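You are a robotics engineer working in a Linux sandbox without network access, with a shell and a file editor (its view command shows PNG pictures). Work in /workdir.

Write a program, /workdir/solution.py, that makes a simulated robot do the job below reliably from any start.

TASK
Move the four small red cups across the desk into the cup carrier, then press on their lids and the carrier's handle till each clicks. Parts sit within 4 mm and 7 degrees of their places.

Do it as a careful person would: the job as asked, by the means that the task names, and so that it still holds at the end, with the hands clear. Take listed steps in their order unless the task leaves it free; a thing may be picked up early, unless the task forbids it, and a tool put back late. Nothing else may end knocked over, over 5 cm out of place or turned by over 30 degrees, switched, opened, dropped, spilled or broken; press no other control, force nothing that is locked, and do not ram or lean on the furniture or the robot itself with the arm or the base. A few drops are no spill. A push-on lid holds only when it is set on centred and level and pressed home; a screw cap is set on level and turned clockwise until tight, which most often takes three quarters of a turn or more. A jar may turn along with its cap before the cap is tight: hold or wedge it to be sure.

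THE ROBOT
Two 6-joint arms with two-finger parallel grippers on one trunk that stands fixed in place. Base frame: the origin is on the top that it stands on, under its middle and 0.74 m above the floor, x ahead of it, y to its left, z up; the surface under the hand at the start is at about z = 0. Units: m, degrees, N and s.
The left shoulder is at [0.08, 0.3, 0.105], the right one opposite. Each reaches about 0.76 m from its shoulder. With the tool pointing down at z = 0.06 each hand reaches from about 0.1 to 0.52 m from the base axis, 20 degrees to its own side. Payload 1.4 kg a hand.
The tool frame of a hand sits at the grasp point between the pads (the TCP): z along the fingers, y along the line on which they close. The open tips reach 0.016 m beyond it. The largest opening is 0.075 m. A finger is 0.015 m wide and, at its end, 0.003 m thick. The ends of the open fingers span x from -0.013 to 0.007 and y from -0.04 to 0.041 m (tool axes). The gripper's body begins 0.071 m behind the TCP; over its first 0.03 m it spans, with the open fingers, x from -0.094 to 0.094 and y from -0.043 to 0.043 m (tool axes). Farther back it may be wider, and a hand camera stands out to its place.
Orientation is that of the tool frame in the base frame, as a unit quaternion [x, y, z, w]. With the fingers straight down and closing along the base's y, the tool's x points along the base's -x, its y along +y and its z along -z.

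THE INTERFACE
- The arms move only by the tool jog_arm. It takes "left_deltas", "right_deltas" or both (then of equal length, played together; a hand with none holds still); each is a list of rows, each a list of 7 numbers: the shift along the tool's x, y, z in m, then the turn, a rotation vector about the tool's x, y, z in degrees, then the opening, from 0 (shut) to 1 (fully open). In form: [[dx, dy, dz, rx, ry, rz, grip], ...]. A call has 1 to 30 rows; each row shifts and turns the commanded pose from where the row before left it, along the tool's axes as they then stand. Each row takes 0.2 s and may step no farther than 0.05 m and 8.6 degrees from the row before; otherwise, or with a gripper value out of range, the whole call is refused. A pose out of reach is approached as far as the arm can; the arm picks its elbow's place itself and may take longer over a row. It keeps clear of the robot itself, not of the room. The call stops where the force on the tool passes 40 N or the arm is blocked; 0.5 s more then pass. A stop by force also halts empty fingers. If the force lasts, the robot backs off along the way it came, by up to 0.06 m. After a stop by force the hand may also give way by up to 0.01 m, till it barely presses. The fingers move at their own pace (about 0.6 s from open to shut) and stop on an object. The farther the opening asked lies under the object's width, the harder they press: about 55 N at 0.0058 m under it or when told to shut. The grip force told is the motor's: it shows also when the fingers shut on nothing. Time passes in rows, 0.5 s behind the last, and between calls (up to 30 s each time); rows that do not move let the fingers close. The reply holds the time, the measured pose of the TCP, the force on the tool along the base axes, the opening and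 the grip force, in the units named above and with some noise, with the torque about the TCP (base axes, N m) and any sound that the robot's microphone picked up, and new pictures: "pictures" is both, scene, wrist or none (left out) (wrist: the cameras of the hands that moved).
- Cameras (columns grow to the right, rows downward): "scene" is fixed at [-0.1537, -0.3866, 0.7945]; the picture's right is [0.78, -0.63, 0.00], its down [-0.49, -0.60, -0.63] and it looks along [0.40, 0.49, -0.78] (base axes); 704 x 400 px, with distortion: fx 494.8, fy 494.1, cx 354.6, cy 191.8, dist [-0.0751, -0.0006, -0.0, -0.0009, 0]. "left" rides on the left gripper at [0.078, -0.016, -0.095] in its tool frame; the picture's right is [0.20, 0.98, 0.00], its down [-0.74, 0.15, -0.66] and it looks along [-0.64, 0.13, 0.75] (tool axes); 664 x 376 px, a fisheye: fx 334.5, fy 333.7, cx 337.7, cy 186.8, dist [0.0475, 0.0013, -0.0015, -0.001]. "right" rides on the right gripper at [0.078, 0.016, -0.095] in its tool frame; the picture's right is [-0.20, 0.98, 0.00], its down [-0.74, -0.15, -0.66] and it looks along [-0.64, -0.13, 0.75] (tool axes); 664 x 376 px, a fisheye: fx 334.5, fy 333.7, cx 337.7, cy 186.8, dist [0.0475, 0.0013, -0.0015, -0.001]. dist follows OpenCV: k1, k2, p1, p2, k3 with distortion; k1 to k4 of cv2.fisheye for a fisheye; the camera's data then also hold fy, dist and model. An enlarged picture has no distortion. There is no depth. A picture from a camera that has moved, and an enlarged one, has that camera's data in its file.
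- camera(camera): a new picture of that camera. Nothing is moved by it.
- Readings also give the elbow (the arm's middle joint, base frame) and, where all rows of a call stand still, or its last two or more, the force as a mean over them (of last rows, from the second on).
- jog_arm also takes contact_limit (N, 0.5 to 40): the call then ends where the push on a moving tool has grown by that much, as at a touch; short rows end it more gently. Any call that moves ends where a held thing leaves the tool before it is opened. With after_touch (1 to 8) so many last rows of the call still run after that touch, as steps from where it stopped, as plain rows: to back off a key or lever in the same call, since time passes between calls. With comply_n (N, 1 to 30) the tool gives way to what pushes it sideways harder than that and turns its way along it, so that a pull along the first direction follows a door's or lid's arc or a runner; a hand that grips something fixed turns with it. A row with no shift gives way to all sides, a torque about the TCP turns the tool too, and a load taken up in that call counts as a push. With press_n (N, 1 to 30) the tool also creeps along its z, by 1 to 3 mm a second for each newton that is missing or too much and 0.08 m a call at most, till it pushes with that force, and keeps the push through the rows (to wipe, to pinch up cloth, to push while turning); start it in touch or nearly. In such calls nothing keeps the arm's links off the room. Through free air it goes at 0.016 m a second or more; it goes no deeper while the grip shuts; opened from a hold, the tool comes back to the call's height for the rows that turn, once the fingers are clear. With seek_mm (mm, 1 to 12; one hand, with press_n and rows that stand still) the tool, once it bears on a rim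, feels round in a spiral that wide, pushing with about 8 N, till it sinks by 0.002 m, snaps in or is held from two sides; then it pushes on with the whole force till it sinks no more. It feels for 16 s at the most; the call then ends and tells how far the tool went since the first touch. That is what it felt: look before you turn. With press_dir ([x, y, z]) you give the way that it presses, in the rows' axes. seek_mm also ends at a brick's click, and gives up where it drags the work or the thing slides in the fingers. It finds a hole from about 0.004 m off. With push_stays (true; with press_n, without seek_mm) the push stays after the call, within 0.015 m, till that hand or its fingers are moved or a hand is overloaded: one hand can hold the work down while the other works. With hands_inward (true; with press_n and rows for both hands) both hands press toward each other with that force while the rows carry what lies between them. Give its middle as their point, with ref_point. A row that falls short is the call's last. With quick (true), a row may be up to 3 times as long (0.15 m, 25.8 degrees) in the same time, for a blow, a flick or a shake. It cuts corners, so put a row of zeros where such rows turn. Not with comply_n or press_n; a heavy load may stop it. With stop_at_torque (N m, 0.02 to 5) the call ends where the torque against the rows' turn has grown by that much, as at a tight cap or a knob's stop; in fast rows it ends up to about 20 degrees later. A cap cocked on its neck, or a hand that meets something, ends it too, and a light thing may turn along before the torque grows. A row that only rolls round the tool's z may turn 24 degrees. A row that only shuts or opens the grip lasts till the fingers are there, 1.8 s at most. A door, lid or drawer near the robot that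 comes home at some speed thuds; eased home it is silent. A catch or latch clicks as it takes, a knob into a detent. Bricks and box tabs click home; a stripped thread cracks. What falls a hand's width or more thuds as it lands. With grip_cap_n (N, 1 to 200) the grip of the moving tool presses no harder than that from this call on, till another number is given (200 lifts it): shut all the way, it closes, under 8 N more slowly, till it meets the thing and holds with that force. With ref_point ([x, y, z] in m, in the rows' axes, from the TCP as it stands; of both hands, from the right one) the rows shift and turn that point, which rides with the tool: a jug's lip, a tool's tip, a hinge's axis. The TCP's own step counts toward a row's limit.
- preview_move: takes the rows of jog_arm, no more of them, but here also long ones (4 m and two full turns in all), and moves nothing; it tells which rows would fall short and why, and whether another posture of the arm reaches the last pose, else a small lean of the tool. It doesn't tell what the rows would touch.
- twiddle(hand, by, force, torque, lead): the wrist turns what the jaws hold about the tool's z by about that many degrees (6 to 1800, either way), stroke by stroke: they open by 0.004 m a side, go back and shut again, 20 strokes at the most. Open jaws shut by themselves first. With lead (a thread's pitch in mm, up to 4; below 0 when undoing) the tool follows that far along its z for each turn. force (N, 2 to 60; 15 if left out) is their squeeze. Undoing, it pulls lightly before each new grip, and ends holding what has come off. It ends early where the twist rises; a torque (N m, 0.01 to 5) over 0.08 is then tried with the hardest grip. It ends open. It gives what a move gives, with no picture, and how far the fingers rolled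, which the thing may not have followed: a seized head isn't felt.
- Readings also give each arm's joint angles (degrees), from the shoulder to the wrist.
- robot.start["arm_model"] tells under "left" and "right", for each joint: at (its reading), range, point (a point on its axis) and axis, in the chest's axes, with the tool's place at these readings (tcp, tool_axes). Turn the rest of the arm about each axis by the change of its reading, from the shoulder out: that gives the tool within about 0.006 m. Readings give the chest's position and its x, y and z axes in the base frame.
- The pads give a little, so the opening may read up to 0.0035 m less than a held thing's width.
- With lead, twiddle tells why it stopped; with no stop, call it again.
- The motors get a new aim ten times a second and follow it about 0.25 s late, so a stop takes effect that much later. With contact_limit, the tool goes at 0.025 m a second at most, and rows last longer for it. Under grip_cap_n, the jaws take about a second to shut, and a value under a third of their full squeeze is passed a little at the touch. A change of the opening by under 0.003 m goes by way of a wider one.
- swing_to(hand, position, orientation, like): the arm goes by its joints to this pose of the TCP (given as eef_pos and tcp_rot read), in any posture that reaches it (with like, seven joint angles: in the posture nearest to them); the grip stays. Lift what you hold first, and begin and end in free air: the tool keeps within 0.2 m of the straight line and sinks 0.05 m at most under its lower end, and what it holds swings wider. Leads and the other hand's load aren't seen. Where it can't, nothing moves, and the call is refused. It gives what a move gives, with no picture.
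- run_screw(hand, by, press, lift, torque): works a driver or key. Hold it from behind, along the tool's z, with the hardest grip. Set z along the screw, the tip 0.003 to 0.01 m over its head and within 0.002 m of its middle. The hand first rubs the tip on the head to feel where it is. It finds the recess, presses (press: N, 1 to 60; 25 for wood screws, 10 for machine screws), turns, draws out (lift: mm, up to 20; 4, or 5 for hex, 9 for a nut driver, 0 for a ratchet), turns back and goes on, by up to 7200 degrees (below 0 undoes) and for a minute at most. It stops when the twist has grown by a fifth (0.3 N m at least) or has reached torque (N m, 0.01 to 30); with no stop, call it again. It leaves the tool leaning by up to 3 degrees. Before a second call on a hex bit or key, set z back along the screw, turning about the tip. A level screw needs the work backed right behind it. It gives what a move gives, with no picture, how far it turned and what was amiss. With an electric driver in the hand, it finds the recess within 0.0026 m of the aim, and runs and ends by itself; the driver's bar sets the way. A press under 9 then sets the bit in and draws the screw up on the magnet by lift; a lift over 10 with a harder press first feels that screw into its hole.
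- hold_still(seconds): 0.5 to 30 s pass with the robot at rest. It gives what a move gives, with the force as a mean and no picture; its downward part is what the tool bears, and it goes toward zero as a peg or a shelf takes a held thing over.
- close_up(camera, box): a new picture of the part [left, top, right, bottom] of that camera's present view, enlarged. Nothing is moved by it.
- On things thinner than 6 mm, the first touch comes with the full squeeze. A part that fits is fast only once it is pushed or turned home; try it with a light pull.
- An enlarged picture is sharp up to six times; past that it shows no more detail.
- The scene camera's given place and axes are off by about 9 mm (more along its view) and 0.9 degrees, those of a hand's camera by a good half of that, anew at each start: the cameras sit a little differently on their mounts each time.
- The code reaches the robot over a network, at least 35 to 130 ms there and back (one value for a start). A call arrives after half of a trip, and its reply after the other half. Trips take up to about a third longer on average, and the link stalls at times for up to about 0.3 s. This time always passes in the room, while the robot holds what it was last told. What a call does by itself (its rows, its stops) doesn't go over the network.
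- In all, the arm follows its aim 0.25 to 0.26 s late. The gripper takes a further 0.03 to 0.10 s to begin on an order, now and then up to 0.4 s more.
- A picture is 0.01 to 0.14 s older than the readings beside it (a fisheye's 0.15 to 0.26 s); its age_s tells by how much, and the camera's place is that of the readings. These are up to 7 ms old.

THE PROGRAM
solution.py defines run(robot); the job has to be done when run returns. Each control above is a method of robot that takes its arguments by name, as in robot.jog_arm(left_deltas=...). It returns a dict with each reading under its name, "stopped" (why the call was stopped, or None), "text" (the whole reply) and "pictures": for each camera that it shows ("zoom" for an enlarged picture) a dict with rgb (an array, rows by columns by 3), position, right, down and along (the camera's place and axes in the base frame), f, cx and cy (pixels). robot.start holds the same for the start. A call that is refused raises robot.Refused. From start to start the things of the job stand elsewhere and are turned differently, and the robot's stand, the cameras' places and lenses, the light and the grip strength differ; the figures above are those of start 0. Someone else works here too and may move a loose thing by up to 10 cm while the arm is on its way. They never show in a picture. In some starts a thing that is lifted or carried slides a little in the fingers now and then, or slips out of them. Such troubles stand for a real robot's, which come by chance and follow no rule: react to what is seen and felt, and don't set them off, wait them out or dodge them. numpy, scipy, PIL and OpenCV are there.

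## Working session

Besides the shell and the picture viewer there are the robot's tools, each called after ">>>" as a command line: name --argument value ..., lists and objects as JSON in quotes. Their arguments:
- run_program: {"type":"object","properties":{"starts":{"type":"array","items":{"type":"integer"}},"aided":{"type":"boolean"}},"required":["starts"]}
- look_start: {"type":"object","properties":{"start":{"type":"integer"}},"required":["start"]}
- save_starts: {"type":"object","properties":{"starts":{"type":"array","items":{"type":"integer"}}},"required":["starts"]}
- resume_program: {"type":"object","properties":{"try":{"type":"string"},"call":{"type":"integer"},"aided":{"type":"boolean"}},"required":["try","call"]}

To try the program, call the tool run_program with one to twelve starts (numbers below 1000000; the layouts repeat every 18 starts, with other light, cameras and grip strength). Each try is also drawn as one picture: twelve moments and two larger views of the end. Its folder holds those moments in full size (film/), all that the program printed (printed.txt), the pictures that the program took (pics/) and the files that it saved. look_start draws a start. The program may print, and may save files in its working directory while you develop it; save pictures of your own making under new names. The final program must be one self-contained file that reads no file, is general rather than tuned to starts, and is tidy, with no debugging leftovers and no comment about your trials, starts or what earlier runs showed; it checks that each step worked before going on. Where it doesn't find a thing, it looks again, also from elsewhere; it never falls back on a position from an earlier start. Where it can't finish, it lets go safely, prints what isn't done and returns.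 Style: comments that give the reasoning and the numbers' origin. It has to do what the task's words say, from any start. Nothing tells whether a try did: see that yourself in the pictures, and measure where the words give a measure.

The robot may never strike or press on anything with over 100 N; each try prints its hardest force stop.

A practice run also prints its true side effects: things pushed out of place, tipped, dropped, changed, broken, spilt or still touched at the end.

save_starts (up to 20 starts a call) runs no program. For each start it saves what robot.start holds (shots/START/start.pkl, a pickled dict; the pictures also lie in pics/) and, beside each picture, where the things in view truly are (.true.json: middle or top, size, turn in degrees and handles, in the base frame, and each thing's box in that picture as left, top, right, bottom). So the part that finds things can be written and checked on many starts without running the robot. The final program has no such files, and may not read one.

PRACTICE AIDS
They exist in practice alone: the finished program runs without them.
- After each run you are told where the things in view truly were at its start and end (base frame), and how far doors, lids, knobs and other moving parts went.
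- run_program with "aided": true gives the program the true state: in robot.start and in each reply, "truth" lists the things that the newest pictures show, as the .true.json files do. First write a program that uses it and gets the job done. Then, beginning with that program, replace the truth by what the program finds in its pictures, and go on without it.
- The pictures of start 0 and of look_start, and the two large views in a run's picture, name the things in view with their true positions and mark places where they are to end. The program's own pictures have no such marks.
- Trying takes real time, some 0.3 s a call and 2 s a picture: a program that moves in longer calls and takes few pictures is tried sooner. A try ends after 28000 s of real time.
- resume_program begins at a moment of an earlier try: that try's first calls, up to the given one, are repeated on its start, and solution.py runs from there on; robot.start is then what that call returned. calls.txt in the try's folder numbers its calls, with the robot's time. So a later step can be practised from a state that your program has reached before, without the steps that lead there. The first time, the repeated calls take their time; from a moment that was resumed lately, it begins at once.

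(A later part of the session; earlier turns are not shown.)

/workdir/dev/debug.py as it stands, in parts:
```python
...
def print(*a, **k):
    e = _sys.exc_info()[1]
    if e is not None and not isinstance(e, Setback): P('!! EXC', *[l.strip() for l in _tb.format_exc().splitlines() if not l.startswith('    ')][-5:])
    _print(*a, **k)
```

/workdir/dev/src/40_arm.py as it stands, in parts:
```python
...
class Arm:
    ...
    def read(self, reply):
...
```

>>> run_program --starts '[2027,2028,69,1048,1012,23]'

```text
start 2027: the program ran to its end; ended at 520 s after 310 calls; force stops 0; side effects: none; picture: runs/046_start2027/film.png
truly, at the start (base frame, m): small red cup middle [0.491, 0.328, 0.048], turned -64.0 degrees; small red cup middle [0.438, 0.192, 0.048], turned -120.0 degrees; small red cup middle [0.339, 0.238, 0.048], turned 99.0 degrees; small red cup middle [0.241, 0.271, 0.048], turned 177.0 degrees; small black lid middle [0.492, -0.196, 0.018], turned 5.0 degrees; small black lid middle [0.379, -0.184, 0.018], turned -5.0 degrees; small black lid middle [0.275, -0.103, 0.018], turned -90.0 degrees; small black lid middle [0.187, -0.192, 0.013], turned -130.0 degrees; carrier handle middle [0.465, 0.045, 0.071], turned -90.0 degrees; display module middle [0.43, -0.305, 0.022], turned -90.0 degrees; driver module middle [0.36, -0.281, 0.024], turned -90.0 degrees; driver module middle [0.36, -0.334, 0.024], turned -90.0 degrees; encoder knob middle [0.43, -0.38, 0.028], turned -90.0 degrees; plug-in relay middle [0.29, -0.3, 0.033], turned -90.0 degrees; driver module middle [0.36, -0.387, 0.024], turned -90.0 degrees; plug-in relay middle [0.29, -0.375, 0.033], turned -90.0 degrees
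truly, at the end (base frame, m): small red cup middle [0.283, 0.088, 0.051], turned -113.0 degrees; small red cup middle [0.283, 0.002, 0.051], turned -155.0 degrees; small red cup middle [0.369, 0.088, 0.051], turned 77.0 degrees; small red cup middle [0.369, 0.002, 0.051], turned 133.0 degrees; small black lid middle [0.369, 0.002, 0.092], turned 37.0 degrees; small black lid middle [0.283, 0.002, 0.092], turned 29.0 degrees; small black lid middle [0.369, 0.088, 0.092], turned -62.0 degrees; small black lid middle [0.283, 0.088, 0.092], turned -143.0 degrees; carrier handle middle [0.325, 0.045, 0.088], turned -90.0 degrees; plug-in relay middle [0.29, -0.375, 0.033], turned -90.0 degrees; plug-in relay middle [0.29, -0.3, 0.033], turned -90.0 degrees; driver module middle [0.36, -0.387, 0.024], turned -90.0 degrees; driver module middle [0.36, -0.334, 0.024], turned -90.0 degrees; driver module middle [0.36, -0.281, 0.024], turned -90.0 degrees; encoder knob middle [0.43, -0.38, 0.028], turned -90.0 degrees; display module middle [0.43, -0.305, 0.022], turned -90.0 degrees
Trying again: the lid did not go home.
Done: the four cups are in the carrier, and their lids and the handle have clicked home.

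start 2028: the program ran to its end; ended at 583 s after 314 calls; force stops 0; side effects: none; picture: runs/046_start2028/film.png
truly, at the start (base frame, m): small red cup middle [0.484, 0.334, 0.048], turned -88.0 degrees; small red cup middle [0.45, 0.247, 0.048], turned 123.0 degrees; small red cup middle [0.283, 0.334, 0.048], turned 5.0 degrees; small red cup middle [0.354, 0.245, 0.048], turned -8.0 degrees; small black lid middle [0.39, -0.1, 0.018], turned -90.0 degrees; small black lid middle [0.45, -0.186, 0.018], turned 18.0 degrees; small black lid middle [0.3, -0.171, 0.018], turned -81.0 degrees; small black lid middle [0.191, -0.127, 0.014], turned -74.0 degrees; carrier handle middle [0.465, 0.045, 0.071], turned -90.0 degrees; display module middle [0.43, -0.305, 0.022], turned -90.0 degrees; driver module middle [0.36, -0.281, 0.024], turned -90.0 degrees; driver module middle [0.36, -0.334, 0.024], turned -90.0 degrees; encoder knob middle [0.43, -0.38, 0.028], turned -90.0 degrees; plug-in relay middle [0.29, -0.3, 0.033], turned -90.0 degrees; driver module middle [0.36, -0.387, 0.024], turned -90.0 degrees; plug-in relay middle [0.29, -0.375, 0.033], turned -90.0 degrees
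truly, at the end (base frame, m): small red cup middle [0.282, 0.088, 0.051], turned -137.0 degrees; small red cup middle [0.282, 0.002, 0.051], turned 75.0 degrees; small red cup middle [0.369, 0.002, 0.051], turned -39.0 degrees; small red cup middle [0.369, 0.088, 0.051], turned -33.0 degrees; small black lid middle [0.369, 0.002, 0.092], turned -60.0 degrees; small black lid middle [0.282, 0.002, 0.092], turned 55.0 degrees; small black lid middle [0.282, 0.088, 0.092], turned -47.0 degrees; small black lid middle [0.369, 0.088, 0.092], turned -92.0 degrees; carrier handle middle [0.325, 0.045, 0.088], turned -90.0 degrees; plug-in relay middle [0.29, -0.375, 0.033], turned -90.0 degrees; plug-in relay middle [0.29, -0.3, 0.033], turned -90.0 degrees; driver module middle [0.36, -0.387, 0.024], turned -90.0 degrees; driver module middle [0.36, -0.334, 0.024], turned -90.0 degrees; driver module middle [0.36, -0.281, 0.024], turned -90.0 degrees; encoder knob middle [0.43, -0.38, 0.028], turned -90.0 degrees; controller main board middle [0.35, -0.555, 0.027], turned -90.0 degrees
Trying again: a cup is not where it was.
Done: the four cups are in the carrier, and their lids and the handle have clicked home.

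start 69: the program ran to its end; ended at 490 s after 289 calls; force stops 0; side effects: none; picture: runs/046_start69/film.png
truly, at the start (base frame, m): small red cup middle [0.414, 0.401, 0.048], turned -124.0 degrees; small red cup middle [0.438, 0.292, 0.048], turned -120.0 degrees; small red cup middle [0.29, 0.397, 0.048], turned 179.0 degrees; small red cup middle [0.274, 0.305, 0.048], turned 172.0 degrees; small black lid middle [0.39, 0.0, 0.018], turned -90.0 degrees; small black lid middle [0.413, -0.104, 0.018], turned 94.0 degrees; small black lid middle [0.192, -0.023, 0.014], turned 99.0 degrees; small black lid middle [0.302, -0.087, 0.018], turned -109.0 degrees; carrier handle middle [0.465, 0.145, 0.071], turned -90.0 degrees; encoder knob middle [0.43, -0.28, 0.028], turned -90.0 degrees; driver module middle [0.36, -0.287, 0.024], turned -90.0 degrees; driver module middle [0.36, -0.234, 0.024], turned -90.0 degrees; display module middle [0.43, -0.205, 0.022], turned -90.0 degrees; plug-in relay middle [0.29, -0.275, 0.033], turned -90.0 degrees; driver module middle [0.36, -0.181, 0.024], turned -90.0 degrees; plug-in relay middle [0.29, -0.2, 0.033], turned -90.0 degrees
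truly, at the end (base frame, m): small red cup middle [0.282, 0.102, 0.051], turned 177.0 degrees; small red cup middle [0.283, 0.188, 0.051], turned -146.0 degrees; small red cup middle [0.368, 0.188, 0.051], turned 134.0 degrees; small red cup middle [0.368, 0.102, 0.051], turned 139.0 degrees; small black lid middle [0.283, 0.188, 0.092], turned -88.0 degrees; small black lid middle [0.282, 0.102, 0.092], turned 94.0 degrees; small black lid middle [0.368, 0.102, 0.092], turned 101.0 degrees; small black lid middle [0.368, 0.188, 0.092], turned -71.0 degrees; carrier handle middle [0.325, 0.145, 0.088], turned -90.0 degrees; plug-in relay middle [0.29, -0.275, 0.033], turned -90.0 degrees; controller main board middle [0.35, -0.455, 0.027], turned -90.0 degrees; driver module middle [0.36, -0.287, 0.024], turned -90.0 degrees; controller kit board middle [0.36, -0.455, 0.01], turned -90.0 degrees; plug-in relay middle [0.29, -0.2, 0.033], turned -90.0 degrees; driver module middle [0.36, -0.234, 0.024], turned -90.0 degrees; encoder knob middle [0.43, -0.28, 0.028], turned -90.0 degrees
Done: the four cups are in the carrier, and their lids and the handle have clicked home.

start 1048: the program ran to its end; ended at 495 s after 312 calls; force stops 0; side effects: none; picture: runs/046_start1048/film.png
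truly, at the start (base frame, m): small red cup middle [0.455, 0.33, 0.048], turned -90.0 degrees; small red cup middle [0.438, 0.242, 0.048], turned -120.0 degrees; small red cup middle [0.241, 0.306, 0.048], turned 25.0 degrees; small red cup middle [0.336, 0.366, 0.048], turned -33.0 degrees; small black lid middle [0.39, -0.05, 0.018], turned -90.0 degrees; small black lid middle [0.439, -0.145, 0.018], turned 43.0 degrees; small black lid middle [0.275, -0.053, 0.018], turned -90.0 degrees; small black lid middle [0.296, -0.143, 0.018], turned 88.0 degrees; carrier handle middle [0.465, 0.095, 0.071], turned -90.0 degrees; driver module middle [0.36, -0.284, 0.024], turned -90.0 degrees; encoder knob middle [0.43, -0.33, 0.028], turned -90.0 degrees; display module middle [0.43, -0.255, 0.022], turned -90.0 degrees; driver module middle [0.36, -0.337, 0.024], turned -90.0 degrees; driver module middle [0.36, -0.231, 0.024], turned -90.0 degrees; plug-in relay middle [0.29, -0.325, 0.033], turned -90.0 degrees; plug-in relay middle [0.29, -0.25, 0.033], turned -90.0 degrees
truly, at the end (base frame, m): small red cup middle [0.282, 0.052, 0.051], turned -146.0 degrees; small red cup middle [0.283, 0.138, 0.051], turned -147.0 degrees; small red cup middle [0.369, 0.052, 0.051], turned -30.0 degrees; small red cup middle [0.368, 0.138, 0.051], turned -75.0 degrees; small black lid middle [0.369, 0.052, 0.092], turned -114.0 degrees; small black lid middle [0.282, 0.052, 0.092], turned 78.0 degrees; small black lid middle [0.368, 0.138, 0.092], turned -57.0 degrees; small black lid middle [0.283, 0.138, 0.092], turned 115.0 degrees; carrier handle middle [0.325, 0.095, 0.088], turned -90.0 degrees; plug-in relay middle [0.29, -0.325, 0.033], turned -90.0 degrees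; driver module middle [0.36, -0.337, 0.024], turned -90.0 degrees; plug-in relay middle [0.29, -0.25, 0.033], turned -90.0 degrees; controller main board middle [0.35, -0.505, 0.027], turned -90.0 degrees; driver module middle [0.36, -0.284, 0.024], turned -90.0 degrees; controller kit board middle [0.36, -0.505, 0.01], turned -90.0 degrees; encoder knob middle [0.43, -0.33, 0.028], turned -90.0 degrees
Done: the four cups are in the carrier, and their lids and the handle have clicked home.

start 1012: the program ran to its end; ended at 483 s after 287 calls; force stops 0; side effects: none; picture: runs/046_start1012/film.png
truly, at the start (base frame, m): small red cup middle [0.455, 0.33, 0.048], turned -90.0 degrees; small red cup middle [0.438, 0.242, 0.048], turned -120.0 degrees; small red cup middle [0.241, 0.306, 0.048], turned 25.0 degrees; small red cup middle [0.336, 0.366, 0.048], turned -33.0 degrees; small black lid middle [0.39, -0.05, 0.018], turned -90.0 degrees; small black lid middle [0.439, -0.145, 0.018], turned 43.0 degrees; small black lid middle [0.275, -0.053, 0.018], turned -90.0 degrees; small black lid middle [0.296, -0.143, 0.018], turned 88.0 degrees; carrier handle middle [0.465, 0.095, 0.071], turned -90.0 degrees; driver module middle [0.36, -0.284, 0.024], turned -90.0 degrees; encoder knob middle [0.43, -0.33, 0.028], turned -90.0 degrees; display module middle [0.43, -0.255, 0.022], turned -90.0 degrees; driver module middle [0.36, -0.337, 0.024], turned -90.0 degrees; driver module middle [0.36, -0.231, 0.024], turned -90.0 degrees; plug-in relay middle [0.29, -0.325, 0.033], turned -90.0 degrees; plug-in relay middle [0.29, -0.25, 0.033], turned -90.0 degrees
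truly, at the end (base frame, m): small red cup middle [0.282, 0.138, 0.051], turned -131.0 degrees; small red cup middle [0.282, 0.052, 0.051], turned -160.0 degrees; small red cup middle [0.368, 0.052, 0.051], turned -30.0 degrees; small red cup middle [0.368, 0.138, 0.051], turned -72.0 degrees; small black lid middle [0.368, 0.052, 0.092], turned -114.0 degrees; small black lid middle [0.282, 0.052, 0.092], turned 78.0 degrees; small black lid middle [0.368, 0.138, 0.092], turned -56.0 degrees; small black lid middle [0.282, 0.138, 0.092], turned 114.0 degrees; carrier handle middle [0.325, 0.095, 0.088], turned -90.0 degrees; plug-in relay middle [0.29, -0.325, 0.033], turned -90.0 degrees; driver module middle [0.36, -0.337, 0.024], turned -90.0 degrees; plug-in relay middle [0.29, -0.25, 0.033], turned -90.0 degrees; controller main board middle [0.35, -0.505, 0.027], turned -90.0 degrees; driver module middle [0.36, -0.284, 0.024], turned -90.0 degrees; controller kit board middle [0.36, -0.505, 0.01], turned -90.0 degrees; encoder knob middle [0.43, -0.33, 0.028], turned -90.0 degrees
Done: the four cups are in the carrier, and their lids and the handle have clicked home.

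start 23: the program ran to its end; ended at 584 s after 341 calls; force stops 0; side effects: none; picture: runs/046_start23/film.png
truly, at the start (base frame, m): small red cup middle [0.363, 0.319, 0.048], turned -55.0 degrees; small red cup middle [0.388, 0.192, 0.048], turned -120.0 degrees; small red cup middle [0.172, 0.223, 0.048], turned -24.0 degrees; small red cup middle [0.267, 0.316, 0.048], turned 177.0 degrees; small black lid middle [0.321, -0.127, 0.018], turned -89.0 degrees; small black lid middle [0.422, -0.202, 0.018], turned -104.0 degrees; small black lid middle [0.225, -0.103, 0.018], turned -90.0 degrees; small black lid middle [0.197, -0.192, 0.018], turned -74.0 degrees; carrier handle middle [0.415, 0.045, 0.071], turned -90.0 degrees; display module middle [0.38, -0.305, 0.022], turned -90.0 degrees; encoder knob middle [0.38, -0.38, 0.028], turned -90.0 degrees; driver module middle [0.31, -0.281, 0.024], turned -90.0 degrees; driver module middle [0.31, -0.334, 0.024], turned -90.0 degrees; driver module middle [0.31, -0.387, 0.024], turned -90.0 degrees; plug-in relay middle [0.24, -0.3, 0.033], turned -90.0 degrees; plug-in relay middle [0.24, -0.375, 0.033], turned -90.0 degrees
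truly, at the end (base frame, m): small red cup middle [0.232, 0.003, 0.051], turned -126.0 degrees; small red cup middle [0.232, 0.088, 0.051], turned -150.0 degrees; small red cup middle [0.319, 0.088, 0.051], turned -61.0 degrees; small red cup middle [0.319, 0.003, 0.051], turned 124.0 degrees; small black lid middle [0.319, 0.003, 0.092], turned -74.0 degrees; small black lid middle [0.232, 0.003, 0.092], turned -102.0 degrees; small black lid middle [0.319, 0.088, 0.092], turned -62.0 degrees; small black lid middle [0.232, 0.088, 0.092], turned -13.0 degrees; carrier handle middle [0.275, 0.045, 0.088], turned -90.0 degrees; plug-in relay middle [0.24, -0.375, 0.033], turned -90.0 degrees; driver module middle [0.31, -0.387, 0.024], turned -90.0 degrees; plug-in relay middle [0.24, -0.3, 0.033], turned -90.0 degrees; driver module middle [0.31, -0.334, 0.024], turned -90.0 degrees; encoder knob middle [0.38, -0.38, 0.028], turned -90.0 degrees; driver module middle [0.31, -0.281, 0.024], turned -90.0 degrees; display module middle [0.38, -0.305, 0.022], turned -90.0 degrees
Trying again: the lid does not sit in the fingers as it should.
Trying again: the lid did not go home.
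Done: the four cups are in the carrier, and their lids and the handle have clicked home.
```

```bash
cd /workdir; python3 - <<'EOF'
import glob,re,numpy as np,collections
S=collections.defaultdict(list)
for f in sorted(glob.glob('runs/0[34]*/log.txt')):
    if int(f[5:8])<32: continue
    for m in re.finditer(r'v(\d+) (\S+) (\S+) .*?sup ([\d.]+)/([\d.]+) seen ([\d.]+)',open(f).read()):
        k=(m[2].split('<')[0], re.sub(r'[\d.]+$',lambda x:'1' if x[0]=='1.000' else 'cup',m[3]))
        S[k].append((float(m[4]),f[5:-8],m[1]))
for k,v in sorted(S.items()):
    a=np.array([x[0] for x in v]); print(k,len(a),np.percentile(a,[0,1,5,50]).round(2),sorted(v)[:3])
EOF
cat dev/ctx.sh; grep -c '' runs/046_start23/log.txt; grep -n '!!' runs/046_*/log.txt | grep -v 'cannot reach' | cut -c1-200
```

```text
('calibrate', 'fingers') 90 [0.8  0.81 0.91 0.96] [(0.8, '032_start225', '131'), (0.81, '032_start217', '140'), (0.83, '032_start252', '12')]
('fetch', 'lid') 970 [0.72 0.75 0.91 0.99] [(0.72, '040_start1088', '211'), (0.72, '040_start1142', '199'), (0.73, '040_start1142', '199')]
('find', 'carrier') 99 [0.6  0.62 0.68 0.83] [(0.6, '040_start1106', '76'), (0.62, '040_start1055', '217'), (0.64, '041_start1056', '148')]
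('find', 'cup') 1579 [0.6  0.63 0.67 0.91] [(0.6, '032_start217', '19'), (0.6, '040_start1052', '54'), (0.61, '040_start1052', '56')]
('find', 'handle') 702 [0.7  0.72 0.77 0.95] [(0.7, '046_start1012', '147'), (0.71, '032_start225', '205'), (0.71, '040_start1106', '98')]
('find', 'lid') 2278 [0.78 0.79 0.81 0.99] [(0.78, '032_start224', '143'), (0.78, '032_start227', '18'), (0.78, '032_start227', '49')]
('follow', 'cup') 579 [0.1  0.78 0.83 0.92] [(0.1, '032_start231', '85'), (0.11, '040_start1124', '80'), (0.14, '046_start2028', '24')]
('follow', 'handle') 149 [0.38 0.53 0.68 0.97] [(0.38, '034_start1002', '277'), (0.5, '032_start252', '270'), (0.57, '032_start227', '257')]
('follow', 'lid') 583 [0.   0.71 0.8  0.98] [(0.0, '032_start225', '202'), (0.0, '032_start234', '184'), (0.04, '041_start1046', '148')]
('glance', 'carrier') 74 [0.29 0.4  0.47 0.89] [(0.29, '040_start1106', '90'), (0.44, '032_start227', '19'), (0.44, '041_start1053', '19')]
('inspect', 'held1') 671 [0.67 0.73 0.78 0.95] [(0.67, '032_start225', '246'), (0.67, '041_start1142', '237'), (0.68, '040_start1060', '175')]
('inspect', 'heldcup') 2571 [0.   0.   0.1  0.63] [(0.0, '040_start1055', '145'), (0.0, '040_start1055', '168'), (0.0, '040_start1055', '173')]
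('sits', 'cup') 442 [0.03 0.06 0.24 0.64] [(0.03, '040_start1052', '56'), (0.03, '046_start2028', '29'), (0.04, '046_start2028', '29')]
('sits', 'handle') 107 [0.   0.01 0.02 0.91] [(0.0, '046_start2028', '29'), (0.01, '032_start225', '207'), (0.01, '032_start231', '90')]
('sits', 'lid') 438 [0.02 0.05 0.21 0.82] [(0.02, '040_start1106', '53'), (0.02, '040_start1124', '85'), (0.02, '046_start2028', '29')]
('track', 'carrier') 2206 [0.02 0.65 0.72 0.83] [(0.02, '040_start1055', '216'), (0.59, '040_start1052', '229'), (0.61, '032_start252', '253')]
('wake', 'carrier') 534 [0.   0.   0.   0.88] [(0.0, '032_start217', '146'), (0.0, '032_start218', '146'), (0.0, '032_start224', '143')]
#!/bin/bash
# ctx.sh rundir pattern before after
f=$1/log.txt
for n in $(grep -n "!! .*$2" $f | cut -d: -f1); do echo "--- $1 line $n"; sed -n "1,$((n+60))p" $f | awk '/inspect/{k=$1; if(k==last){buf=$0; c++; next} else {if(c>0)print "   ..x" c buf; c=0; last=k; print; next}} {if(c>0)print "   ..x" c buf; c=0; if(NR=='$n')print "@@" $0; else print}' | grep -B$3 -A$4 '^@@' | cut -c1-185; done
514
runs/046_start2027/log.txt:314:!! the lid did not go home put<work
runs/046_start2028/log.txt:67:!! a cup is not where it was follow<take
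runs/046_start23/log.txt:296:!! the lid does not sit in the fingers as it should inspect<take
runs/046_start23/log.txt:301:!! the lid does not sit in the fingers as it should inspect<put_back
runs/046_start23/log.txt:358:!! the lid did not go home put<work
```

```bash
cd /workdir; sed -n 283,322p runs/046_start2027/log.txt | cut -c1-200; echo; sed -n 268,366p runs/046_start23/log.txt | grep -v 'inspect<' | cut -c1-200; grep -h 'find<find_carrier\|calibrate' runs/046_*/log.txt | cut -c1-170
```

```text
   v171 fetch<work lid [498.0,-197.2,9.5] d [-0.0,-0.0,0.0] tilt [-0.8,-0.2] yaw 0.0 sup 1.00/0.85 seen 1.00 sd [0.5,0.1,0.6]
   v171 fetch<work lid [498.0,-197.2,9.5] d [-0.1,-0.0,0.1] tilt [-0.4,0.1] yaw 0.1 sup 1.00/0.85 seen 1.00 sd [0.5,0.1,0.6]
   v171 fetch<work lid [498.2,-197.1,9.3] d [0.1,0.0,-0.1] tilt [-0.4,-0.6] yaw -0.1 sup 1.00/0.84 seen 1.00 sd [0.5,0.1,0.6]
#172 preview_move every row is in reach
#173 314.0 r move<go n5 [492.5,-190.5,70.3] F [9.8,2.4,2.0] gap 74.9 0N  err [-0.3,1.1,-0.1] rot [0.3,0.1,-0.0]
   v174 follow<take lid [497.8,-197.0,9.6] d [-0.3,0.2,0.2] tilt [-0.4,-0.1] yaw -0.0 sup 0.98/0.81 seen 1.00 sd [0.4,0.1,0.4]
#175 315.9 r move<settle n5 [492.7,-193.6,51.7] F [0.1,1.5,2.7] gap 74.9 0N  err [-0.4,0.3,1.5] rot [0.0,-0.3,-0.1]
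   v176 follow<take lid [497.3,-197.1,8.4] d [-0.4,-0.1,-1.2] tilt [-0.4,0.1] yaw -0.0 sup 0.99/0.83 seen 1.00 sd [0.4,0.1,0.4]
#177 317.6 r move<settle n4 [493.2,-192.9,36.5] F [0.4,0.6,3.3] gap 74.9 0N  err [0.5,0.5,1.7] rot [0.0,-0.2,-0.0]
   v178 follow<take lid [497.0,-197.2,8.6] d [-0.4,-0.1,0.1] tilt [-0.4,0.3] yaw -0.0 sup 0.98/0.81 seen 1.00 sd [0.3,0.1,0.3]
#179 319.4 r move<take n5 [491.3,-193.6,29.2] F [5.1,3.0,10.0] gap 74.9 0N  err [-1.1,-0.1,4.8] rot [-0.0,-0.1,0.1]
#180 322.2 r fingers<take n3 [492.1,-194.8,28.8] F [-3.1,0.4,5.9] gap 61.6 6N grip_cap_n=6 
#181 323.4 r fingers<take n3 [492.2,-195.1,28.8] F [-3.3,0.0,5.5] gap 61.2 28N grip_cap_n=30 
#182 325.0 r move<take n5 [491.1,-195.1,53.2] F [-0.1,1.0,-4.1] gap 61.2 29N  err [-0.9,-0.4,-4.1] rot [-0.1,0.3,0.1]
   v183 inspect<take held1.000 [496.0,-198.8,31.8] d [-0.5,-0.0,-0.7] tilt [-0.2,0.7] yaw 13.5 sup 0.97/0.86 seen 0.76 sd [0.3,0.1,0.4]
#184 329.5 r move<go n17 [362.8,8.0,143.2] F [-6.3,-8.1,-4.6] gap 61.2 30N  err [-1.6,-2.9,0.5] rot [0.2,0.1,0.3] off [-2.7,1.9,36.5]
   v185 inspect<align held1.000 [368.7,-0.1,122.3] d [-0.1,-0.1,0.1] tilt [-0.0,0.6] yaw 44.5 sup 0.94/0.75 seen 0.76 sd [0.4,0.2,0.5]
   v185 track<align carrier [327.6,44.3,11.0] d [0.7,-0.8,-1.1] tilt [0.1,-0.1] yaw 90.3 sup 0.83/0.57 seen 0.57 sd [0.2,0.2,0.2]
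#186 331.5 r move<settle n5 [367.3,8.9,117.4] F [8.3,7.0,3.0] gap 61.2 29N  err [2.4,-0.6,-4.4] rot [-0.6,-0.1,-0.2] off [-0.8,-2.4,11.6]
#187 333.0 r nudge<settle n4 [365.6,10.8,120.6] F [5.9,5.4,2.0] gap 61.2 29N  e 1.8 2.4 went [0.4,-0.3,-0.3,0.2,0.1,0.1]
   v188 track<align carrier [327.7,44.9,11.8] d [0.1,0.5,0.8] tilt [0.0,-0.3] yaw 90.3 sup 0.76/0.50 seen 0.57 sd [0.1,0.2,0.2]
#189 334.8 r nudge<settle n4 [364.0,9.2,120.4] F [7.4,7.1,3.3] gap 61.2 29N  e 1.6 1.8 went [-0.1,-0.5,0.9,-0.3,-0.1,-0.1]
#190 336.2 r nudge<settle n4 [364.1,9.4,120.4] F [6.2,4.8,1.3] gap 61.2 29N  e 1.4 1.6 went [0.0,0.1,-0.1,0.0,0.0,0.0]
#191 337.6 r nudge<settle n4 [364.8,11.3,119.7] F [6.7,6.4,2.3] gap 61.2 29N  e 1.1 1.4 went [0.2,-0.0,0.2,-0.7,0.2,-0.0]
#192 339.1 r nudge<settle n4 [364.5,11.1,117.0] F [7.3,6.3,3.1] gap 61.2 29N  e 1.5 1.6 went [-0.0,-0.0,0.6,-0.5,-0.0,0.0]
   v193 track<align carrier [327.7,44.4,12.2] d [0.1,-0.4,0.5] tilt [-0.2,-0.3] yaw 90.3 sup 0.81/0.52 seen 0.52 sd [0.1,0.2,0.2]
#194 341.0 r move<press n5 [366.0,10.4,110.9] F [5.9,7.4,4.6] gap 61.2 30N  err [0.2,1.4,3.0] rot [0.3,-0.5,0.1] off [1.5,-0.3,3.1]
#195 342.3 r move<press n3 [366.3,10.8,108.6] F [2.4,4.3,9.8] gap 61.2 29N  err [0.5,1.8,8.7] rot [0.4,-0.6,0.0] off [1.9,-0.7,0.7]
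#196 343.7 r move<press n4 [366.7,10.9,107.8] F [2.7,5.0,12.5] gap 60.8 28N  err [0.8,2.0,15.7] rot [1.1,-1.3,0.1] off [2.3,-1.3,-0.2]
#197 345.3 r move<press n5 [367.1,10.8,106.8] F [-0.7,0.7,13.6] gap 60.8 29N  err [1.2,1.9,24.6] rot [1.7,-1.9,0.3] off [2.5,-2.0,-1.2]
#198 346.3 r move<press n2 [367.3,10.7,108.6] F [-0.5,0.8,4.4] gap 60.8 29N  err [0.2,-0.0,1.6] rot [0.1,-0.2,0.2] off [2.5,-2.2,0.4]
!! the lid did not go home put<work
#199 347.8 r recover<persist n4 [367.4,10.8,108.7] F [0.8,2.2,5.3] gap 60.8 29N 
#200 349.6 r move<recover n6 [366.9,10.8,142.3] F [-5.8,-7.9,-3.6] gap 60.8 29N  err [-0.2,-0.2,-1.5] rot [0.4,-0.4,-0.0] off [2.5,-2.5,34.5]
   v201 track<recover carrier [328.2,45.5,11.0] d [0.5,1.1,-1.3] tilt [0.1,-0.1] yaw 90.4 sup 0.87/0.57 seen 0.57 sd [0.2,0.2,0.2]
#202 351.2 r move<go n3 [365.7,10.6,141.2] F [-8.0,-7.1,-4.5] gap 60.8 29N  err [-0.8,1.0,-0.6] rot [0.0,0.1,0.4] off [1.1,0.8,35.4]
   v203 inspect<align held1.000 [370.1,3.7,121.4] d [-0.1,-0.2,-0.0] tilt [-4.2,3.7] yaw 44.3 sup 0.93/0.74 seen 0.73 sd [0.4,0.2,0.5]
   v203 track<align carrier [327.9,45.0,11.7] d [-0.3,-0.5,0.7] tilt [0.1,-0.0] yaw 90.4 sup 0.87/0.57 seen 0.57 sd [0.2,0.2,0.2]
#204 353.3 r move<settle n5 [364.1,5.6,120.0] F [4.9,7.2,2.9] gap 60.8 29N  err [-1.1,-1.9,-3.0] rot [-0.5,0.7,-0.2] off [-2.1,1.4,12.9]
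#205 354.7 r nudge<settle n4 [365.0,6.5,120.2] F [4.4,4.9,1.0] gap 60.8 29N  e 1.8 2.2 went [0.0,-0.1,0.1,-0.4,0.0,0.1]

#167 306.6 r move<press n2 [236.0,-4.6,98.4] F [-1.5,-1.2,4.7] gap 61.3 26N  err [0.1,0.1,0.2] rot [0.0,-0.0,-0.0] off [1.3,-0.9,-0.7]
#168 308.0 r fingers<let_go n3 [236.1,-4.8,97.1] F [-1.7,0.4,2.3] gap 75.0 0N 
#169 309.7 r move<let_go n5 [237.2,-4.3,134.9] F [0.2,-0.2,-4.5] gap 75.0 0N  err [0.8,0.6,-1.1] rot [0.2,-0.1,0.1]
   v170 track<put carrier [275.6,43.2,11.8] d [-1.0,-0.6,1.3] tilt [0.0,0.4] yaw 89.9 sup 0.73/0.38 seen 0.85 sd [0.2,0.2,0.2]
   v170 sits<put lid [233.5,1.5,84.7] d [0.5,1.4,-0.9] tilt [0.7,-0.2] yaw 89.9 sup 0.82/0.54 seen 1.00 sd [0.2,0.3,0.4]
#171 315.7 r move<go n14 [200.9,-196.4,85.3] F [0.0,1.5,2.7] gap 75.0 0N  err [-0.6,0.2,1.5] rot [0.2,-0.0,-0.1]
   v172 find<note lid [200.6,-194.2,8.5] d [1.9,3.1,-1.0] tilt [-0.1,-1.0] yaw 0.0 sup 1.00/0.73 seen 1.00 sd [0.2,0.1,0.5]
   v172 find<note lid [200.6,-194.2,8.5] d [0.6,1.8,-1.5] tilt [-0.1,-0.9] yaw 0.0 sup 1.00/0.74 seen 1.00 sd [0.2,0.1,0.5]
   v172 find<note lid [325.6,-128.5,8.3] d [1.6,3.5,-1.7] tilt [-0.2,0.5] yaw -0.0 sup 1.00/0.88 seen 1.00 sd [1.0,0.5,0.8]
   v172 find<note lid [226.7,-106.2,11.1] d [2.7,5.8,1.1] tilt [-1.0,0.8] yaw -0.0 sup 0.90/0.75 seen 0.51 sd [3.6,3.3,5.1]
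   v172 fetch<work lid [200.6,-194.2,8.5] d [0.0,-0.0,-0.0] tilt [-0.1,-1.0] yaw 0.0 sup 1.00/0.73 seen 1.00 sd [0.2,0.1,0.5]
   v172 fetch<work lid [200.7,-194.2,8.5] d [0.1,0.0,-0.1] tilt [1.6,-1.1] yaw -0.2 sup 1.00/0.72 seen 1.00 sd [0.2,0.1,0.5]
   v172 fetch<work lid [200.6,-194.2,8.6] d [-0.0,-0.0,0.1] tilt [-0.8,-1.1] yaw 0.2 sup 1.00/0.72 seen 1.00 sd [0.2,0.1,0.5]
   v172 fetch<work lid [200.5,-194.3,8.8] d [-0.1,-0.1,0.2] tilt [-0.3,0.5] yaw 0.0 sup 1.00/0.80 seen 1.00 sd [0.2,0.1,0.5]
   v172 fetch<work lid [200.7,-194.2,8.4] d [0.1,0.0,-0.1] tilt [-0.2,-2.1] yaw -0.0 sup 1.00/0.71 seen 1.00 sd [0.2,0.1,0.5]
#173 preview_move right hand would fall short: row 1, 2, 3, 4, 5 (row 1: the arm would meet the robot's body; short by 0.004 m and 2.0 degrees; no clear posture reaches the last pose from here; it doe
#174 preview_move every row is in reach
#175 319.9 r move<go n9 [197.5,-196.7,63.2] F [1.3,-0.8,2.6] gap 75.0 0N  err [0.0,-0.8,-1.8] rot [-0.0,0.5,-0.0]
   v176 follow<take lid [201.5,-193.8,9.0] d [1.1,0.5,0.2] tilt [-0.2,-0.0] yaw 0.0 sup 0.99/0.83 seen 1.00 sd [0.3,0.1,0.4]
#177 321.6 r move<settle n4 [198.7,-195.2,45.0] F [0.8,-1.5,3.0] gap 75.0 0N  err [0.3,0.4,-0.1] rot [-0.0,0.1,0.0]
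   v178 follow<take lid [200.7,-194.4,9.6] d [-0.8,-0.6,0.7] tilt [-0.2,-0.1] yaw 0.0 sup 0.98/0.82 seen 1.00 sd [0.3,0.1,0.3]
#179 323.2 r move<settle n4 [196.8,-196.3,31.5] F [0.9,-2.3,2.5] gap 75.0 0N  err [-0.7,-0.0,-0.1] rot [-0.0,0.0,0.2]
   v180 follow<take lid [200.8,-194.2,9.9] d [0.0,0.3,0.3] tilt [-0.2,0.2] yaw 0.0 sup 0.99/0.80 seen 1.00 sd [0.3,0.1,0.2]
#181 324.9 r move<take n4 [196.9,-196.5,26.5] F [-2.0,1.5,11.1] gap 75.0 0N  err [-0.9,-0.1,5.0] rot [-0.2,-0.2,0.1]
#182 331.4 r fingers<take n3 [197.3,-196.9,26.4] F [-0.4,1.8,11.9] gap 69.2 4N grip_cap_n=6 
#183 332.6 r fingers<take n3 [197.9,-196.8,26.5] F [-2.0,-0.4,10.8] gap 60.8 28N grip_cap_n=30 
#184 334.2 r move<take n5 [198.9,-196.8,52.4] F [-1.0,1.8,-3.5] gap 60.8 28N  err [1.2,-0.1,-2.2] rot [0.0,-0.2,0.2]
#186 335.9 r recover<persist n4 [197.8,-197.2,52.6] F [0.1,0.1,-3.7] gap 60.8 28N 
#187 338.7 r move<recover n11 [198.7,-197.0,139.4] F [-2.6,-2.9,-3.3] gap 60.8 28N  err [0.3,0.1,0.9] rot [0.1,-0.3,0.1]
#188 340.6 r move<go n6 [195.3,-195.0,62.6] F [-0.6,-0.8,2.9] gap 60.8 28N  err [-1.3,0.8,1.1] rot [-0.1,0.5,-0.5]
#190 342.2 r move<settle n4 [198.0,-196.8,48.5] F [-1.3,1.8,3.2] gap 60.8 28N  err [0.9,-0.3,0.0] rot [-0.1,-0.1,0.3]
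#191 344.2 r move<put_back n6 [194.0,-199.3,26.5] F [-1.4,-0.4,9.9] gap 60.8 27N  err [-2.9,-2.9,2.9] rot [-0.4,0.5,-0.2]
#192 345.2 r move<put_back n2 [193.9,-199.5,26.6] F [1.0,1.6,6.1] gap 60.8 28N  err [-0.0,-0.1,-0.1] rot [0.0,0.0,-0.0]
#193 346.6 r fingers<let_go n3 [194.7,-201.9,27.4] F [0.7,-1.1,6.3] gap 74.8 0N 
#194 350.3 r move<let_go n15 [195.1,-201.2,173.5] F [-1.3,-3.5,-3.9] gap 75.0 0N  err [0.0,0.2,-2.9] rot [0.2,-0.2,-0.4]
   v195 find<note lid [227.8,-105.2,7.3] d [-0.2,2.8,-2.7] tilt [-0.2,0.6] yaw -0.0 sup 1.00/0.91 seen 1.00 sd [0.7,0.6,1.2]
   v195 find<note lid [325.4,-128.8,6.2] d [5.4,3.2,-3.8] tilt [-0.3,1.2] yaw -0.0 sup 1.00/0.88 seen 1.00 sd [1.5,0.6,1.5]
   v195 find<note lid [195.8,-197.9,8.8] d [-0.2,2.1,-1.2] tilt [-0.2,1.6] yaw -0.0 sup 1.00/0.87 seen 0.41 sd [2.5,0.7,4.9]
   v195 find<note lid [330.5,373.2,11.4] d [-1.5,1.2,1.4] tilt [-2.3,-4.3] yaw 0.1 sup 0.79/0.45 seen 0.53 sd [3.6,8.4,3.4]
#196 355.8 r move<go n14 [232.9,-26.6,206.8] F [-3.7,-6.7,-6.0] gap 75.0 0N  err [-1.0,-0.5,0.7] rot [-0.2,-0.1,0.2]
   v197 track<review carrier [277.1,42.7,11.6] d [1.6,-0.5,-0.2] tilt [0.1,-0.1] yaw 90.0 sup 0.78/0.43 seen 0.88 sd [0.2,0.3,0.3]
   v197 sits<review cup [319.9,-0.5,15.8] d [-0.3,-0.0,0.8] tilt [0.3,-0.4] yaw 90.0 sup 0.65/0.54 seen 1.00 sd [1.0,0.8,0.8]
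   v197 sits<review cup [234.4,-1.2,19.7] d [0.4,-0.8,4.8] tilt [0.5,-1.4] yaw 90.0 sup 0.48/0.35 seen 0.54 sd [1.8,1.4,0.9]
   v197 sits<review cup [319.9,84.9,16.2] d [-0.3,-0.8,1.0] tilt [0.5,-0.6] yaw 90.0 sup 0.64/0.48 seen 1.00 sd [1.1,1.4,1.0]
   v197 sits<review cup [233.9,84.7,16.1] d [-0.2,-1.0,1.0] tilt [0.4,-0.1] yaw 90.0 sup 0.60/0.51 seen 0.92 sd [0.6,1.2,0.8]
   v197 sits<review lid [325.1,-0.7,87.7] d [4.9,-0.1,2.7] tilt [-2.3,1.5] yaw 90.0 sup 0.22/0.14 seen 0.95 sd [1.6,1.4,2.4]
   v197 sits<review lid [234.7,1.2,83.4] d [0.8,1.8,-1.5] tilt [-0.6,-0.4] yaw 90.0 sup 0.79/0.53 seen 0.81 sd [0.3,0.5,0.9]
   v197 sits<review lid [324.7,86.9,88.8] d [4.5,1.3,3.6] tilt [-2.3,0.9] yaw 90.0 sup 0.23/0.16 seen 1.00 sd [1.4,2.1,2.2]
   v197 sits<review lid [238.5,88.2,87.7] d [4.5,2.6,2.6] tilt [-3.5,-0.8] yaw 89.9 sup 0.27/0.22 seen 0.81 sd [0.5,2.1,2.4]
   v197 sits<review handle [276.6,43.5,31.0] d [-0.5,0.8,0.5] tilt [-1.4,-1.0] yaw 90.1 sup 0.07/0.04 seen 1.00 sd [2.3,2.6,2.6]
   v197 find<note lid [234.8,1.4,83.0] d [-0.3,0.7,-4.5] tilt [-0.3,-1.1] yaw 0.0 sup 0.80/0.57 seen 0.81 sd [0.3,0.5,0.9]
   v197 find<note handle [423.6,46.2,7.5] d [3.6,-1.8,-2.5] tilt [-1.1,-1.0] yaw 82.7 sup 0.98/0.70 seen 0.29 sd [2.2,1.0,2.7]
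#198 363.1 r move<go n15 [304.5,-139.8,82.8] F [0.4,-0.2,2.4] gap 75.0 0N  err [-0.6,2.5,0.3] rot [0.0,0.2,-0.1]
   v199 find<note lid [325.3,-128.7,8.5] d [2.0,2.1,2.4] tilt [-0.0,-0.3] yaw 0.0 sup 0.99/0.86 seen 1.00 sd [0.4,0.2,0.5]
   v199 find<note lid [325.3,-128.7,8.6] d [1.3,3.3,-1.4] tilt [-0.0,-0.3] yaw 0.0 sup 0.99/0.87 seen 1.00 sd [0.4,0.2,0.5]
   v199 fetch<work lid [325.3,-128.7,8.6] d [-0.0,-0.0,0.0] tilt [-0.0,-0.2] yaw -0.0 sup 0.99/0.86 seen 1.00 sd [0.4,0.2,0.5]
   v199 fetch<work lid [325.4,-128.7,8.5] d [0.0,0.0,-0.0] tilt [0.3,-0.3] yaw -0.0 sup 0.99/0.85 seen 1.00 sd [0.4,0.2,0.5]
   v199 fetch<work lid [325.3,-128.7,8.6] d [-0.1,-0.0,0.1] tilt [-0.4,-0.2] yaw 0.0 sup 0.99/0.87 seen 1.00 sd [0.4,0.2,0.5]
   v199 fetch<work lid [325.2,-128.7,8.7] d [-0.1,-0.0,0.1] tilt [-0.1,0.0] yaw 0.0 sup 0.99/0.86 seen 1.00 sd [0.4,0.2,0.5]
   v199 fetch<work lid [325.4,-128.7,8.5] d [0.1,0.0,-0.1] tilt [-0.0,-0.6] yaw -0.0 sup 0.99/0.86 seen 1.00 sd [0.4,0.2,0.5]
#200 preview_move every row is in reach
#201 367.0 r move<go n5 [321.8,-134.7,64.1] F [0.1,0.8,3.6] gap 75.0 0N  err [-0.6,-3.1,-0.4] rot [-0.4,0.2,0.2]
   v202 follow<take lid [325.2,-128.7,8.8] d [-0.1,0.0,0.2] tilt [-0.2,0.1] yaw -0.0 sup 0.98/0.80 seen 1.00 sd [0.3,0.2,0.4]
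#203 368.8 r move<settle n5 [322.5,-129.8,44.4] F [0.9,-0.4,2.9] gap 75.0 0N  err [1.4,-0.1,-0.3] rot [0.2,0.1,0.1]
   v204 follow<take lid [324.3,-128.8,8.9] d [-0.9,-0.1,0.1] tilt [-0.1,0.1] yaw -0.0 sup 0.99/0.84 seen 1.00 sd [0.2,0.1,0.3]
#205 370.5 r move<settle n4 [321.0,-130.1,31.0] F [0.3,-1.1,3.4] gap 75.0 0N  err [0.5,0.3,0.3] rot [0.2,-0.3,-0.2]
   v206 follow<take lid [323.8,-128.7,8.2] d [-0.5,0.1,-0.6] tilt [-0.2,0.2] yaw -0.0 sup 0.98/0.83 seen 1.00 sd [0.2,0.1,0.2]
#207 372.2 r move<take n4 [320.6,-129.8,25.6] F [-1.4,-2.4,7.0] gap 75.0 0N  err [0.5,0.5,6.0] rot [-0.1,-0.2,-0.0]
#208 374.4 r fingers<take n3 [321.3,-129.3,25.7] F [-0.6,-2.0,8.1] gap 61.3 9N grip_cap_n=6 
#209 375.6 r fingers<take n3 [321.3,-129.2,25.7] F [0.6,-2.6,7.4] gap 61.0 27N grip_cap_n=30 
#210 377.2 r move<take n5 [321.9,-129.1,51.7] F [1.0,-0.3,-4.1] gap 61.0 26N  err [0.4,0.3,-2.3] rot [-0.1,0.2,0.0]
#212 380.5 r move<go n12 [317.5,0.3,138.9] F [-5.4,-8.1,-4.1] gap 61.0 26N  err [-0.8,3.7,1.2] rot [0.3,-0.2,0.5] off [3.8,0.7,37.3]
   v213 track<align carrier [276.3,41.7,10.6] d [-0.8,-1.0,-1.0] tilt [-0.1,0.1] yaw 90.1 sup 0.84/0.60 seen 0.45 sd [0.2,0.2,0.2]
#214 382.5 r move<settle n5 [320.0,-5.9,114.8] F [5.4,6.6,2.1] gap 61.0 26N  err [0.8,-0.8,-2.2] rot [-0.3,0.3,0.2] off [-0.9,-0.7,13.8]
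   v215 track<align carrier [277.8,42.8,11.3] d [1.5,1.1,0.8] tilt [-0.4,0.0] yaw 89.8 sup 0.82/0.46 seen 0.52 sd [0.1,0.2,0.2]
#216 384.2 r nudge<settle n4 [320.1,-5.3,114.1] F [3.4,5.2,0.9] gap 61.0 26N  e 3.1 3.2 went [-0.1,0.1,0.2,-0.4,0.0,0.6]
#217 385.6 r nudge<settle n4 [321.4,-3.1,112.7] F [5.0,6.5,2.7] gap 61.0 27N  e 2.1 2.1 went [-0.0,0.0,0.3,-0.9,-0.0,0.6]
#218 387.0 r nudge<settle n4 [320.8,-3.7,110.8] F [5.6,8.2,2.8] gap 61.0 26N  e 1.7 1.8 went [0.0,-0.2,0.7,-0.5,0.0,0.0]
   v219 track<align carrier [277.8,42.5,11.0] d [0.1,-0.2,-0.3] tilt [-0.4,0.1] yaw 89.9 sup 0.84/0.49 seen 0.51 sd [0.1,0.2,0.2]
#220 388.8 r move<press n4 [321.8,-2.9,105.6] F [0.7,-1.6,2.7] gap 61.0 26N  err [2.6,-0.2,4.4] rot [0.5,-0.6,-0.2] off [-0.0,-2.8,4.5]
#221 390.0 r move<press n3 [320.6,-0.7,103.7] F [3.8,4.4,10.1] gap 60.8 27N  err [1.8,1.7,10.6] rot [0.9,-0.4,-0.1] off [2.0,-2.0,2.6]
#222 391.4 r move<press n4 [321.6,0.1,102.9] F [2.6,2.7,13.1] gap 60.8 27N  err [2.4,2.9,17.5] rot [1.5,-0.9,-0.4] off [3.4,-2.7,1.6]
#223 393.1 r move<press n5 [321.1,0.8,101.6] F [1.2,-1.3,14.0] gap 61.0 27N  err [1.9,3.7,26.3] rot [2.4,-1.7,-0.2] off [4.4,-2.5,0.5]
#224 394.2 r move<press n2 [321.4,0.5,102.6] F [-1.3,-2.3,2.8] gap 61.0 27N  err [-0.0,-0.0,1.0] rot [0.1,-0.1,-0.0] off [4.4,-2.5,1.5]
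!! the lid did not go home put<work
#225 395.6 r recover<persist n4 [321.4,0.5,102.7] F [-1.3,-2.9,1.3] gap 61.0 27N 
#226 397.4 r move<recover n6 [321.8,0.5,138.6] F [-4.8,-7.6,-4.6] gap 61.0 26N  err [0.2,0.1,1.8] rot [0.2,-0.2,-0.0] off [4.3,-2.7,37.8]
   v227 track<recover carrier [277.0,43.4,10.7] d [-0.8,0.8,-0.3] tilt [0.2,-0.1] yaw 90.1 sup 0.86/0.58 seen 0.40 sd [0.2,0.2,0.2]
#228 399.0 r move<go n3 [318.7,-3.0,136.7] F [-6.1,-7.3,-4.4] gap 61.0 27N  err [0.4,-0.2,-0.0] rot [-0.1,-0.1,-0.2] off [-0.2,-0.5,35.9]
   v229 track<align carrier [277.0,43.6,10.7] d [-0.0,0.3,-0.0] tilt [0.2,-0.1] yaw 90.2 sup 0.80/0.59 seen 0.49 sd [0.2,0.2,0.2]
#230 401.1 r move<settle n5 [315.8,-4.7,113.9] F [5.7,5.6,2.2] gap 61.0 27N  err [-0.7,-0.5,-1.4] rot [-0.2,0.5,0.2] off [-0.6,0.9,14.6]
   v231 track<align carrier [279.5,46.1,11.8] d [2.5,2.5,1.1] tilt [0.7,-0.3] yaw 89.9 sup 0.78/0.49 seen 0.54 sd [0.1,0.2,0.1]
   v12 calibrate<wake fingers [-1.2,0.8,-2.9] d [-1.2,0.8,-2.9] tilt [-0.0,-0.0] yaw 0.0 sup 0.94/0.73 seen 1.00 sd [0.2,0.1,0.4]
   v13 find<find_carrier carrier [331.4,86.8,15.4] d [-4.6,2.8,5.4] tilt [-2.6,-1.0] yaw 3.9 sup 0.82/0.52 seen 0.87 sd [0.9,0.6,0.7]
   v141 calibrate<wake fingers [10.7,3.1,-11.7] d [10.7,3.1,-11.7] tilt [0.1,0.0] yaw -0.0 sup 0.98/0.65 seen 1.00 sd [0.1,0.2,0.4]
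   v142 find<find_carrier carrier [296.3,127.8,20.7] d [-15.7,-8.2,10.7] tilt [3.3,1.3] yaw 94.8 sup 0.80/0.51 seen 0.50 sd [1.4,1.8,0.9]
   v12 calibrate<wake fingers [-3.0,-3.1,-6.3] d [-3.0,-3.1,-6.3] tilt [-0.0,-0.0] yaw 0.1 sup 0.98/0.77 seen 1.00 sd [0.2,0.1,0.4]
   v13 find<find_carrier carrier [329.1,86.5,15.4] d [-2.9,2.5,5.4] tilt [-2.4,-0.7] yaw 3.4 sup 0.81/0.54 seen 0.89 sd [0.8,0.6,0.7]
   v153 calibrate<wake fingers [-5.5,6.4,-0.0] d [-5.5,6.4,-0.0] tilt [0.1,0.0] yaw -0.1 sup 0.96/0.72 seen 1.00 sd [0.2,0.1,0.4]
   v154 find<find_carrier carrier [299.0,127.7,20.6] d [-9.0,-8.3,10.6] tilt [3.1,0.8] yaw 94.6 sup 0.80/0.58 seen 0.49 sd [1.4,1.9,0.9]
   v12 calibrate<wake fingers [6.1,1.7,-10.0] d [6.1,1.7,-10.0] tilt [-0.1,-0.1] yaw 0.0 sup 0.94/0.67 seen 1.00 sd [0.2,0.1,0.4]
   v13 find<find_carrier carrier [326.4,45.8,6.9] d [2.4,-2.2,-3.1] tilt [-0.7,1.0] yaw 1.9 sup 0.77/0.57 seen 0.80 sd [0.9,0.7,0.8]
   v139 calibrate<wake fingers [-1.5,-6.9,8.7] d [-1.5,-6.9,8.7] tilt [0.0,0.0] yaw 0.0 sup 0.96/0.70 seen 1.00 sd [0.2,0.2,0.5]
   v140 find<find_carrier carrier [320.8,63.8,17.7] d [-3.2,-4.2,7.7] tilt [0.5,-3.0] yaw 94.6 sup 0.85/0.54 seen 0.61 sd [1.1,1.2,0.7]
   v12 calibrate<wake fingers [-4.3,-3.8,-0.9] d [-4.3,-3.8,-0.9] tilt [-0.1,-0.0] yaw 0.1 sup 0.96/0.70 seen 1.00 sd [0.2,0.1,0.4]
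   v13 find<find_carrier carrier [325.8,31.5,13.3] d [-2.2,3.5,3.3] tilt [-1.1,-0.7] yaw -0.9 sup 0.76/0.49 seen 0.76 sd [1.2,1.0,1.1]
   v162 calibrate<wake fingers [-1.9,-6.2,-0.2] d [-1.9,-6.2,-0.2] tilt [0.2,-0.0] yaw -0.1 sup 0.93/0.67 seen 1.00 sd [0.2,0.1,0.4]
   v163 find<find_carrier carrier [338.3,63.5,34.3] d [-5.7,-0.5,6.3] tilt [3.9,-3.4] yaw 88.1 sup 0.89/0.57 seen 0.74 sd [0.8,0.8,0.5]
   v163 find<find_carrier carrier [338.0,63.2,34.5] d [10.0,11.2,6.5] tilt [3.9,-3.3] yaw 88.1 sup 0.90/0.57 seen 0.74 sd [0.8,0.8,0.4]
   v12 calibrate<wake fingers [0.7,-7.0,-1.5] d [0.7,-7.0,-1.5] tilt [0.1,-0.0] yaw -0.0 sup 0.98/0.70 seen 1.00 sd [0.2,0.2,0.4]
   v13 find<find_carrier carrier [274.9,61.7,-2.4] d [-5.1,1.7,5.6] tilt [1.4,3.6] yaw 2.4 sup 0.83/0.58 seen 0.90 sd [0.5,0.5,0.6]
   v140 calibrate<wake fingers [11.8,2.1,-4.8] d [11.8,2.1,-4.8] tilt [0.0,-0.1] yaw -0.0 sup 0.98/0.74 seen 1.00 sd [0.1,0.2,0.4]
   v141 find<find_carrier carrier [280.7,32.5,1.2] d [8.7,8.5,-8.8] tilt [-1.1,1.3] yaw 88.8 sup 0.85/0.49 seen 0.66 sd [0.8,0.9,0.7]
   v12 calibrate<wake fingers [-1.5,1.3,-4.8] d [-1.5,1.3,-4.8] tilt [-0.1,-0.0] yaw 0.1 sup 0.96/0.76 seen 1.00 sd [0.2,0.1,0.4]
   v13 find<find_carrier carrier [322.6,150.7,2.0] d [6.6,-1.3,-8.0] tilt [1.2,1.9] yaw -0.4 sup 0.79/0.47 seen 0.93 sd [0.6,0.3,0.6]
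   v134 calibrate<wake fingers [-4.0,1.7,-4.5] d [-4.0,1.7,-4.5] tilt [0.2,0.0] yaw -0.1 sup 0.94/0.64 seen 1.00 sd [0.2,0.2,0.5]
   v135 find<find_carrier carrier [323.1,158.0,11.6] d [3.1,2.0,1.6] tilt [1.1,-1.2] yaw 92.0 sup 0.85/0.49 seen 0.46 sd [1.8,2.3,1.1]
```

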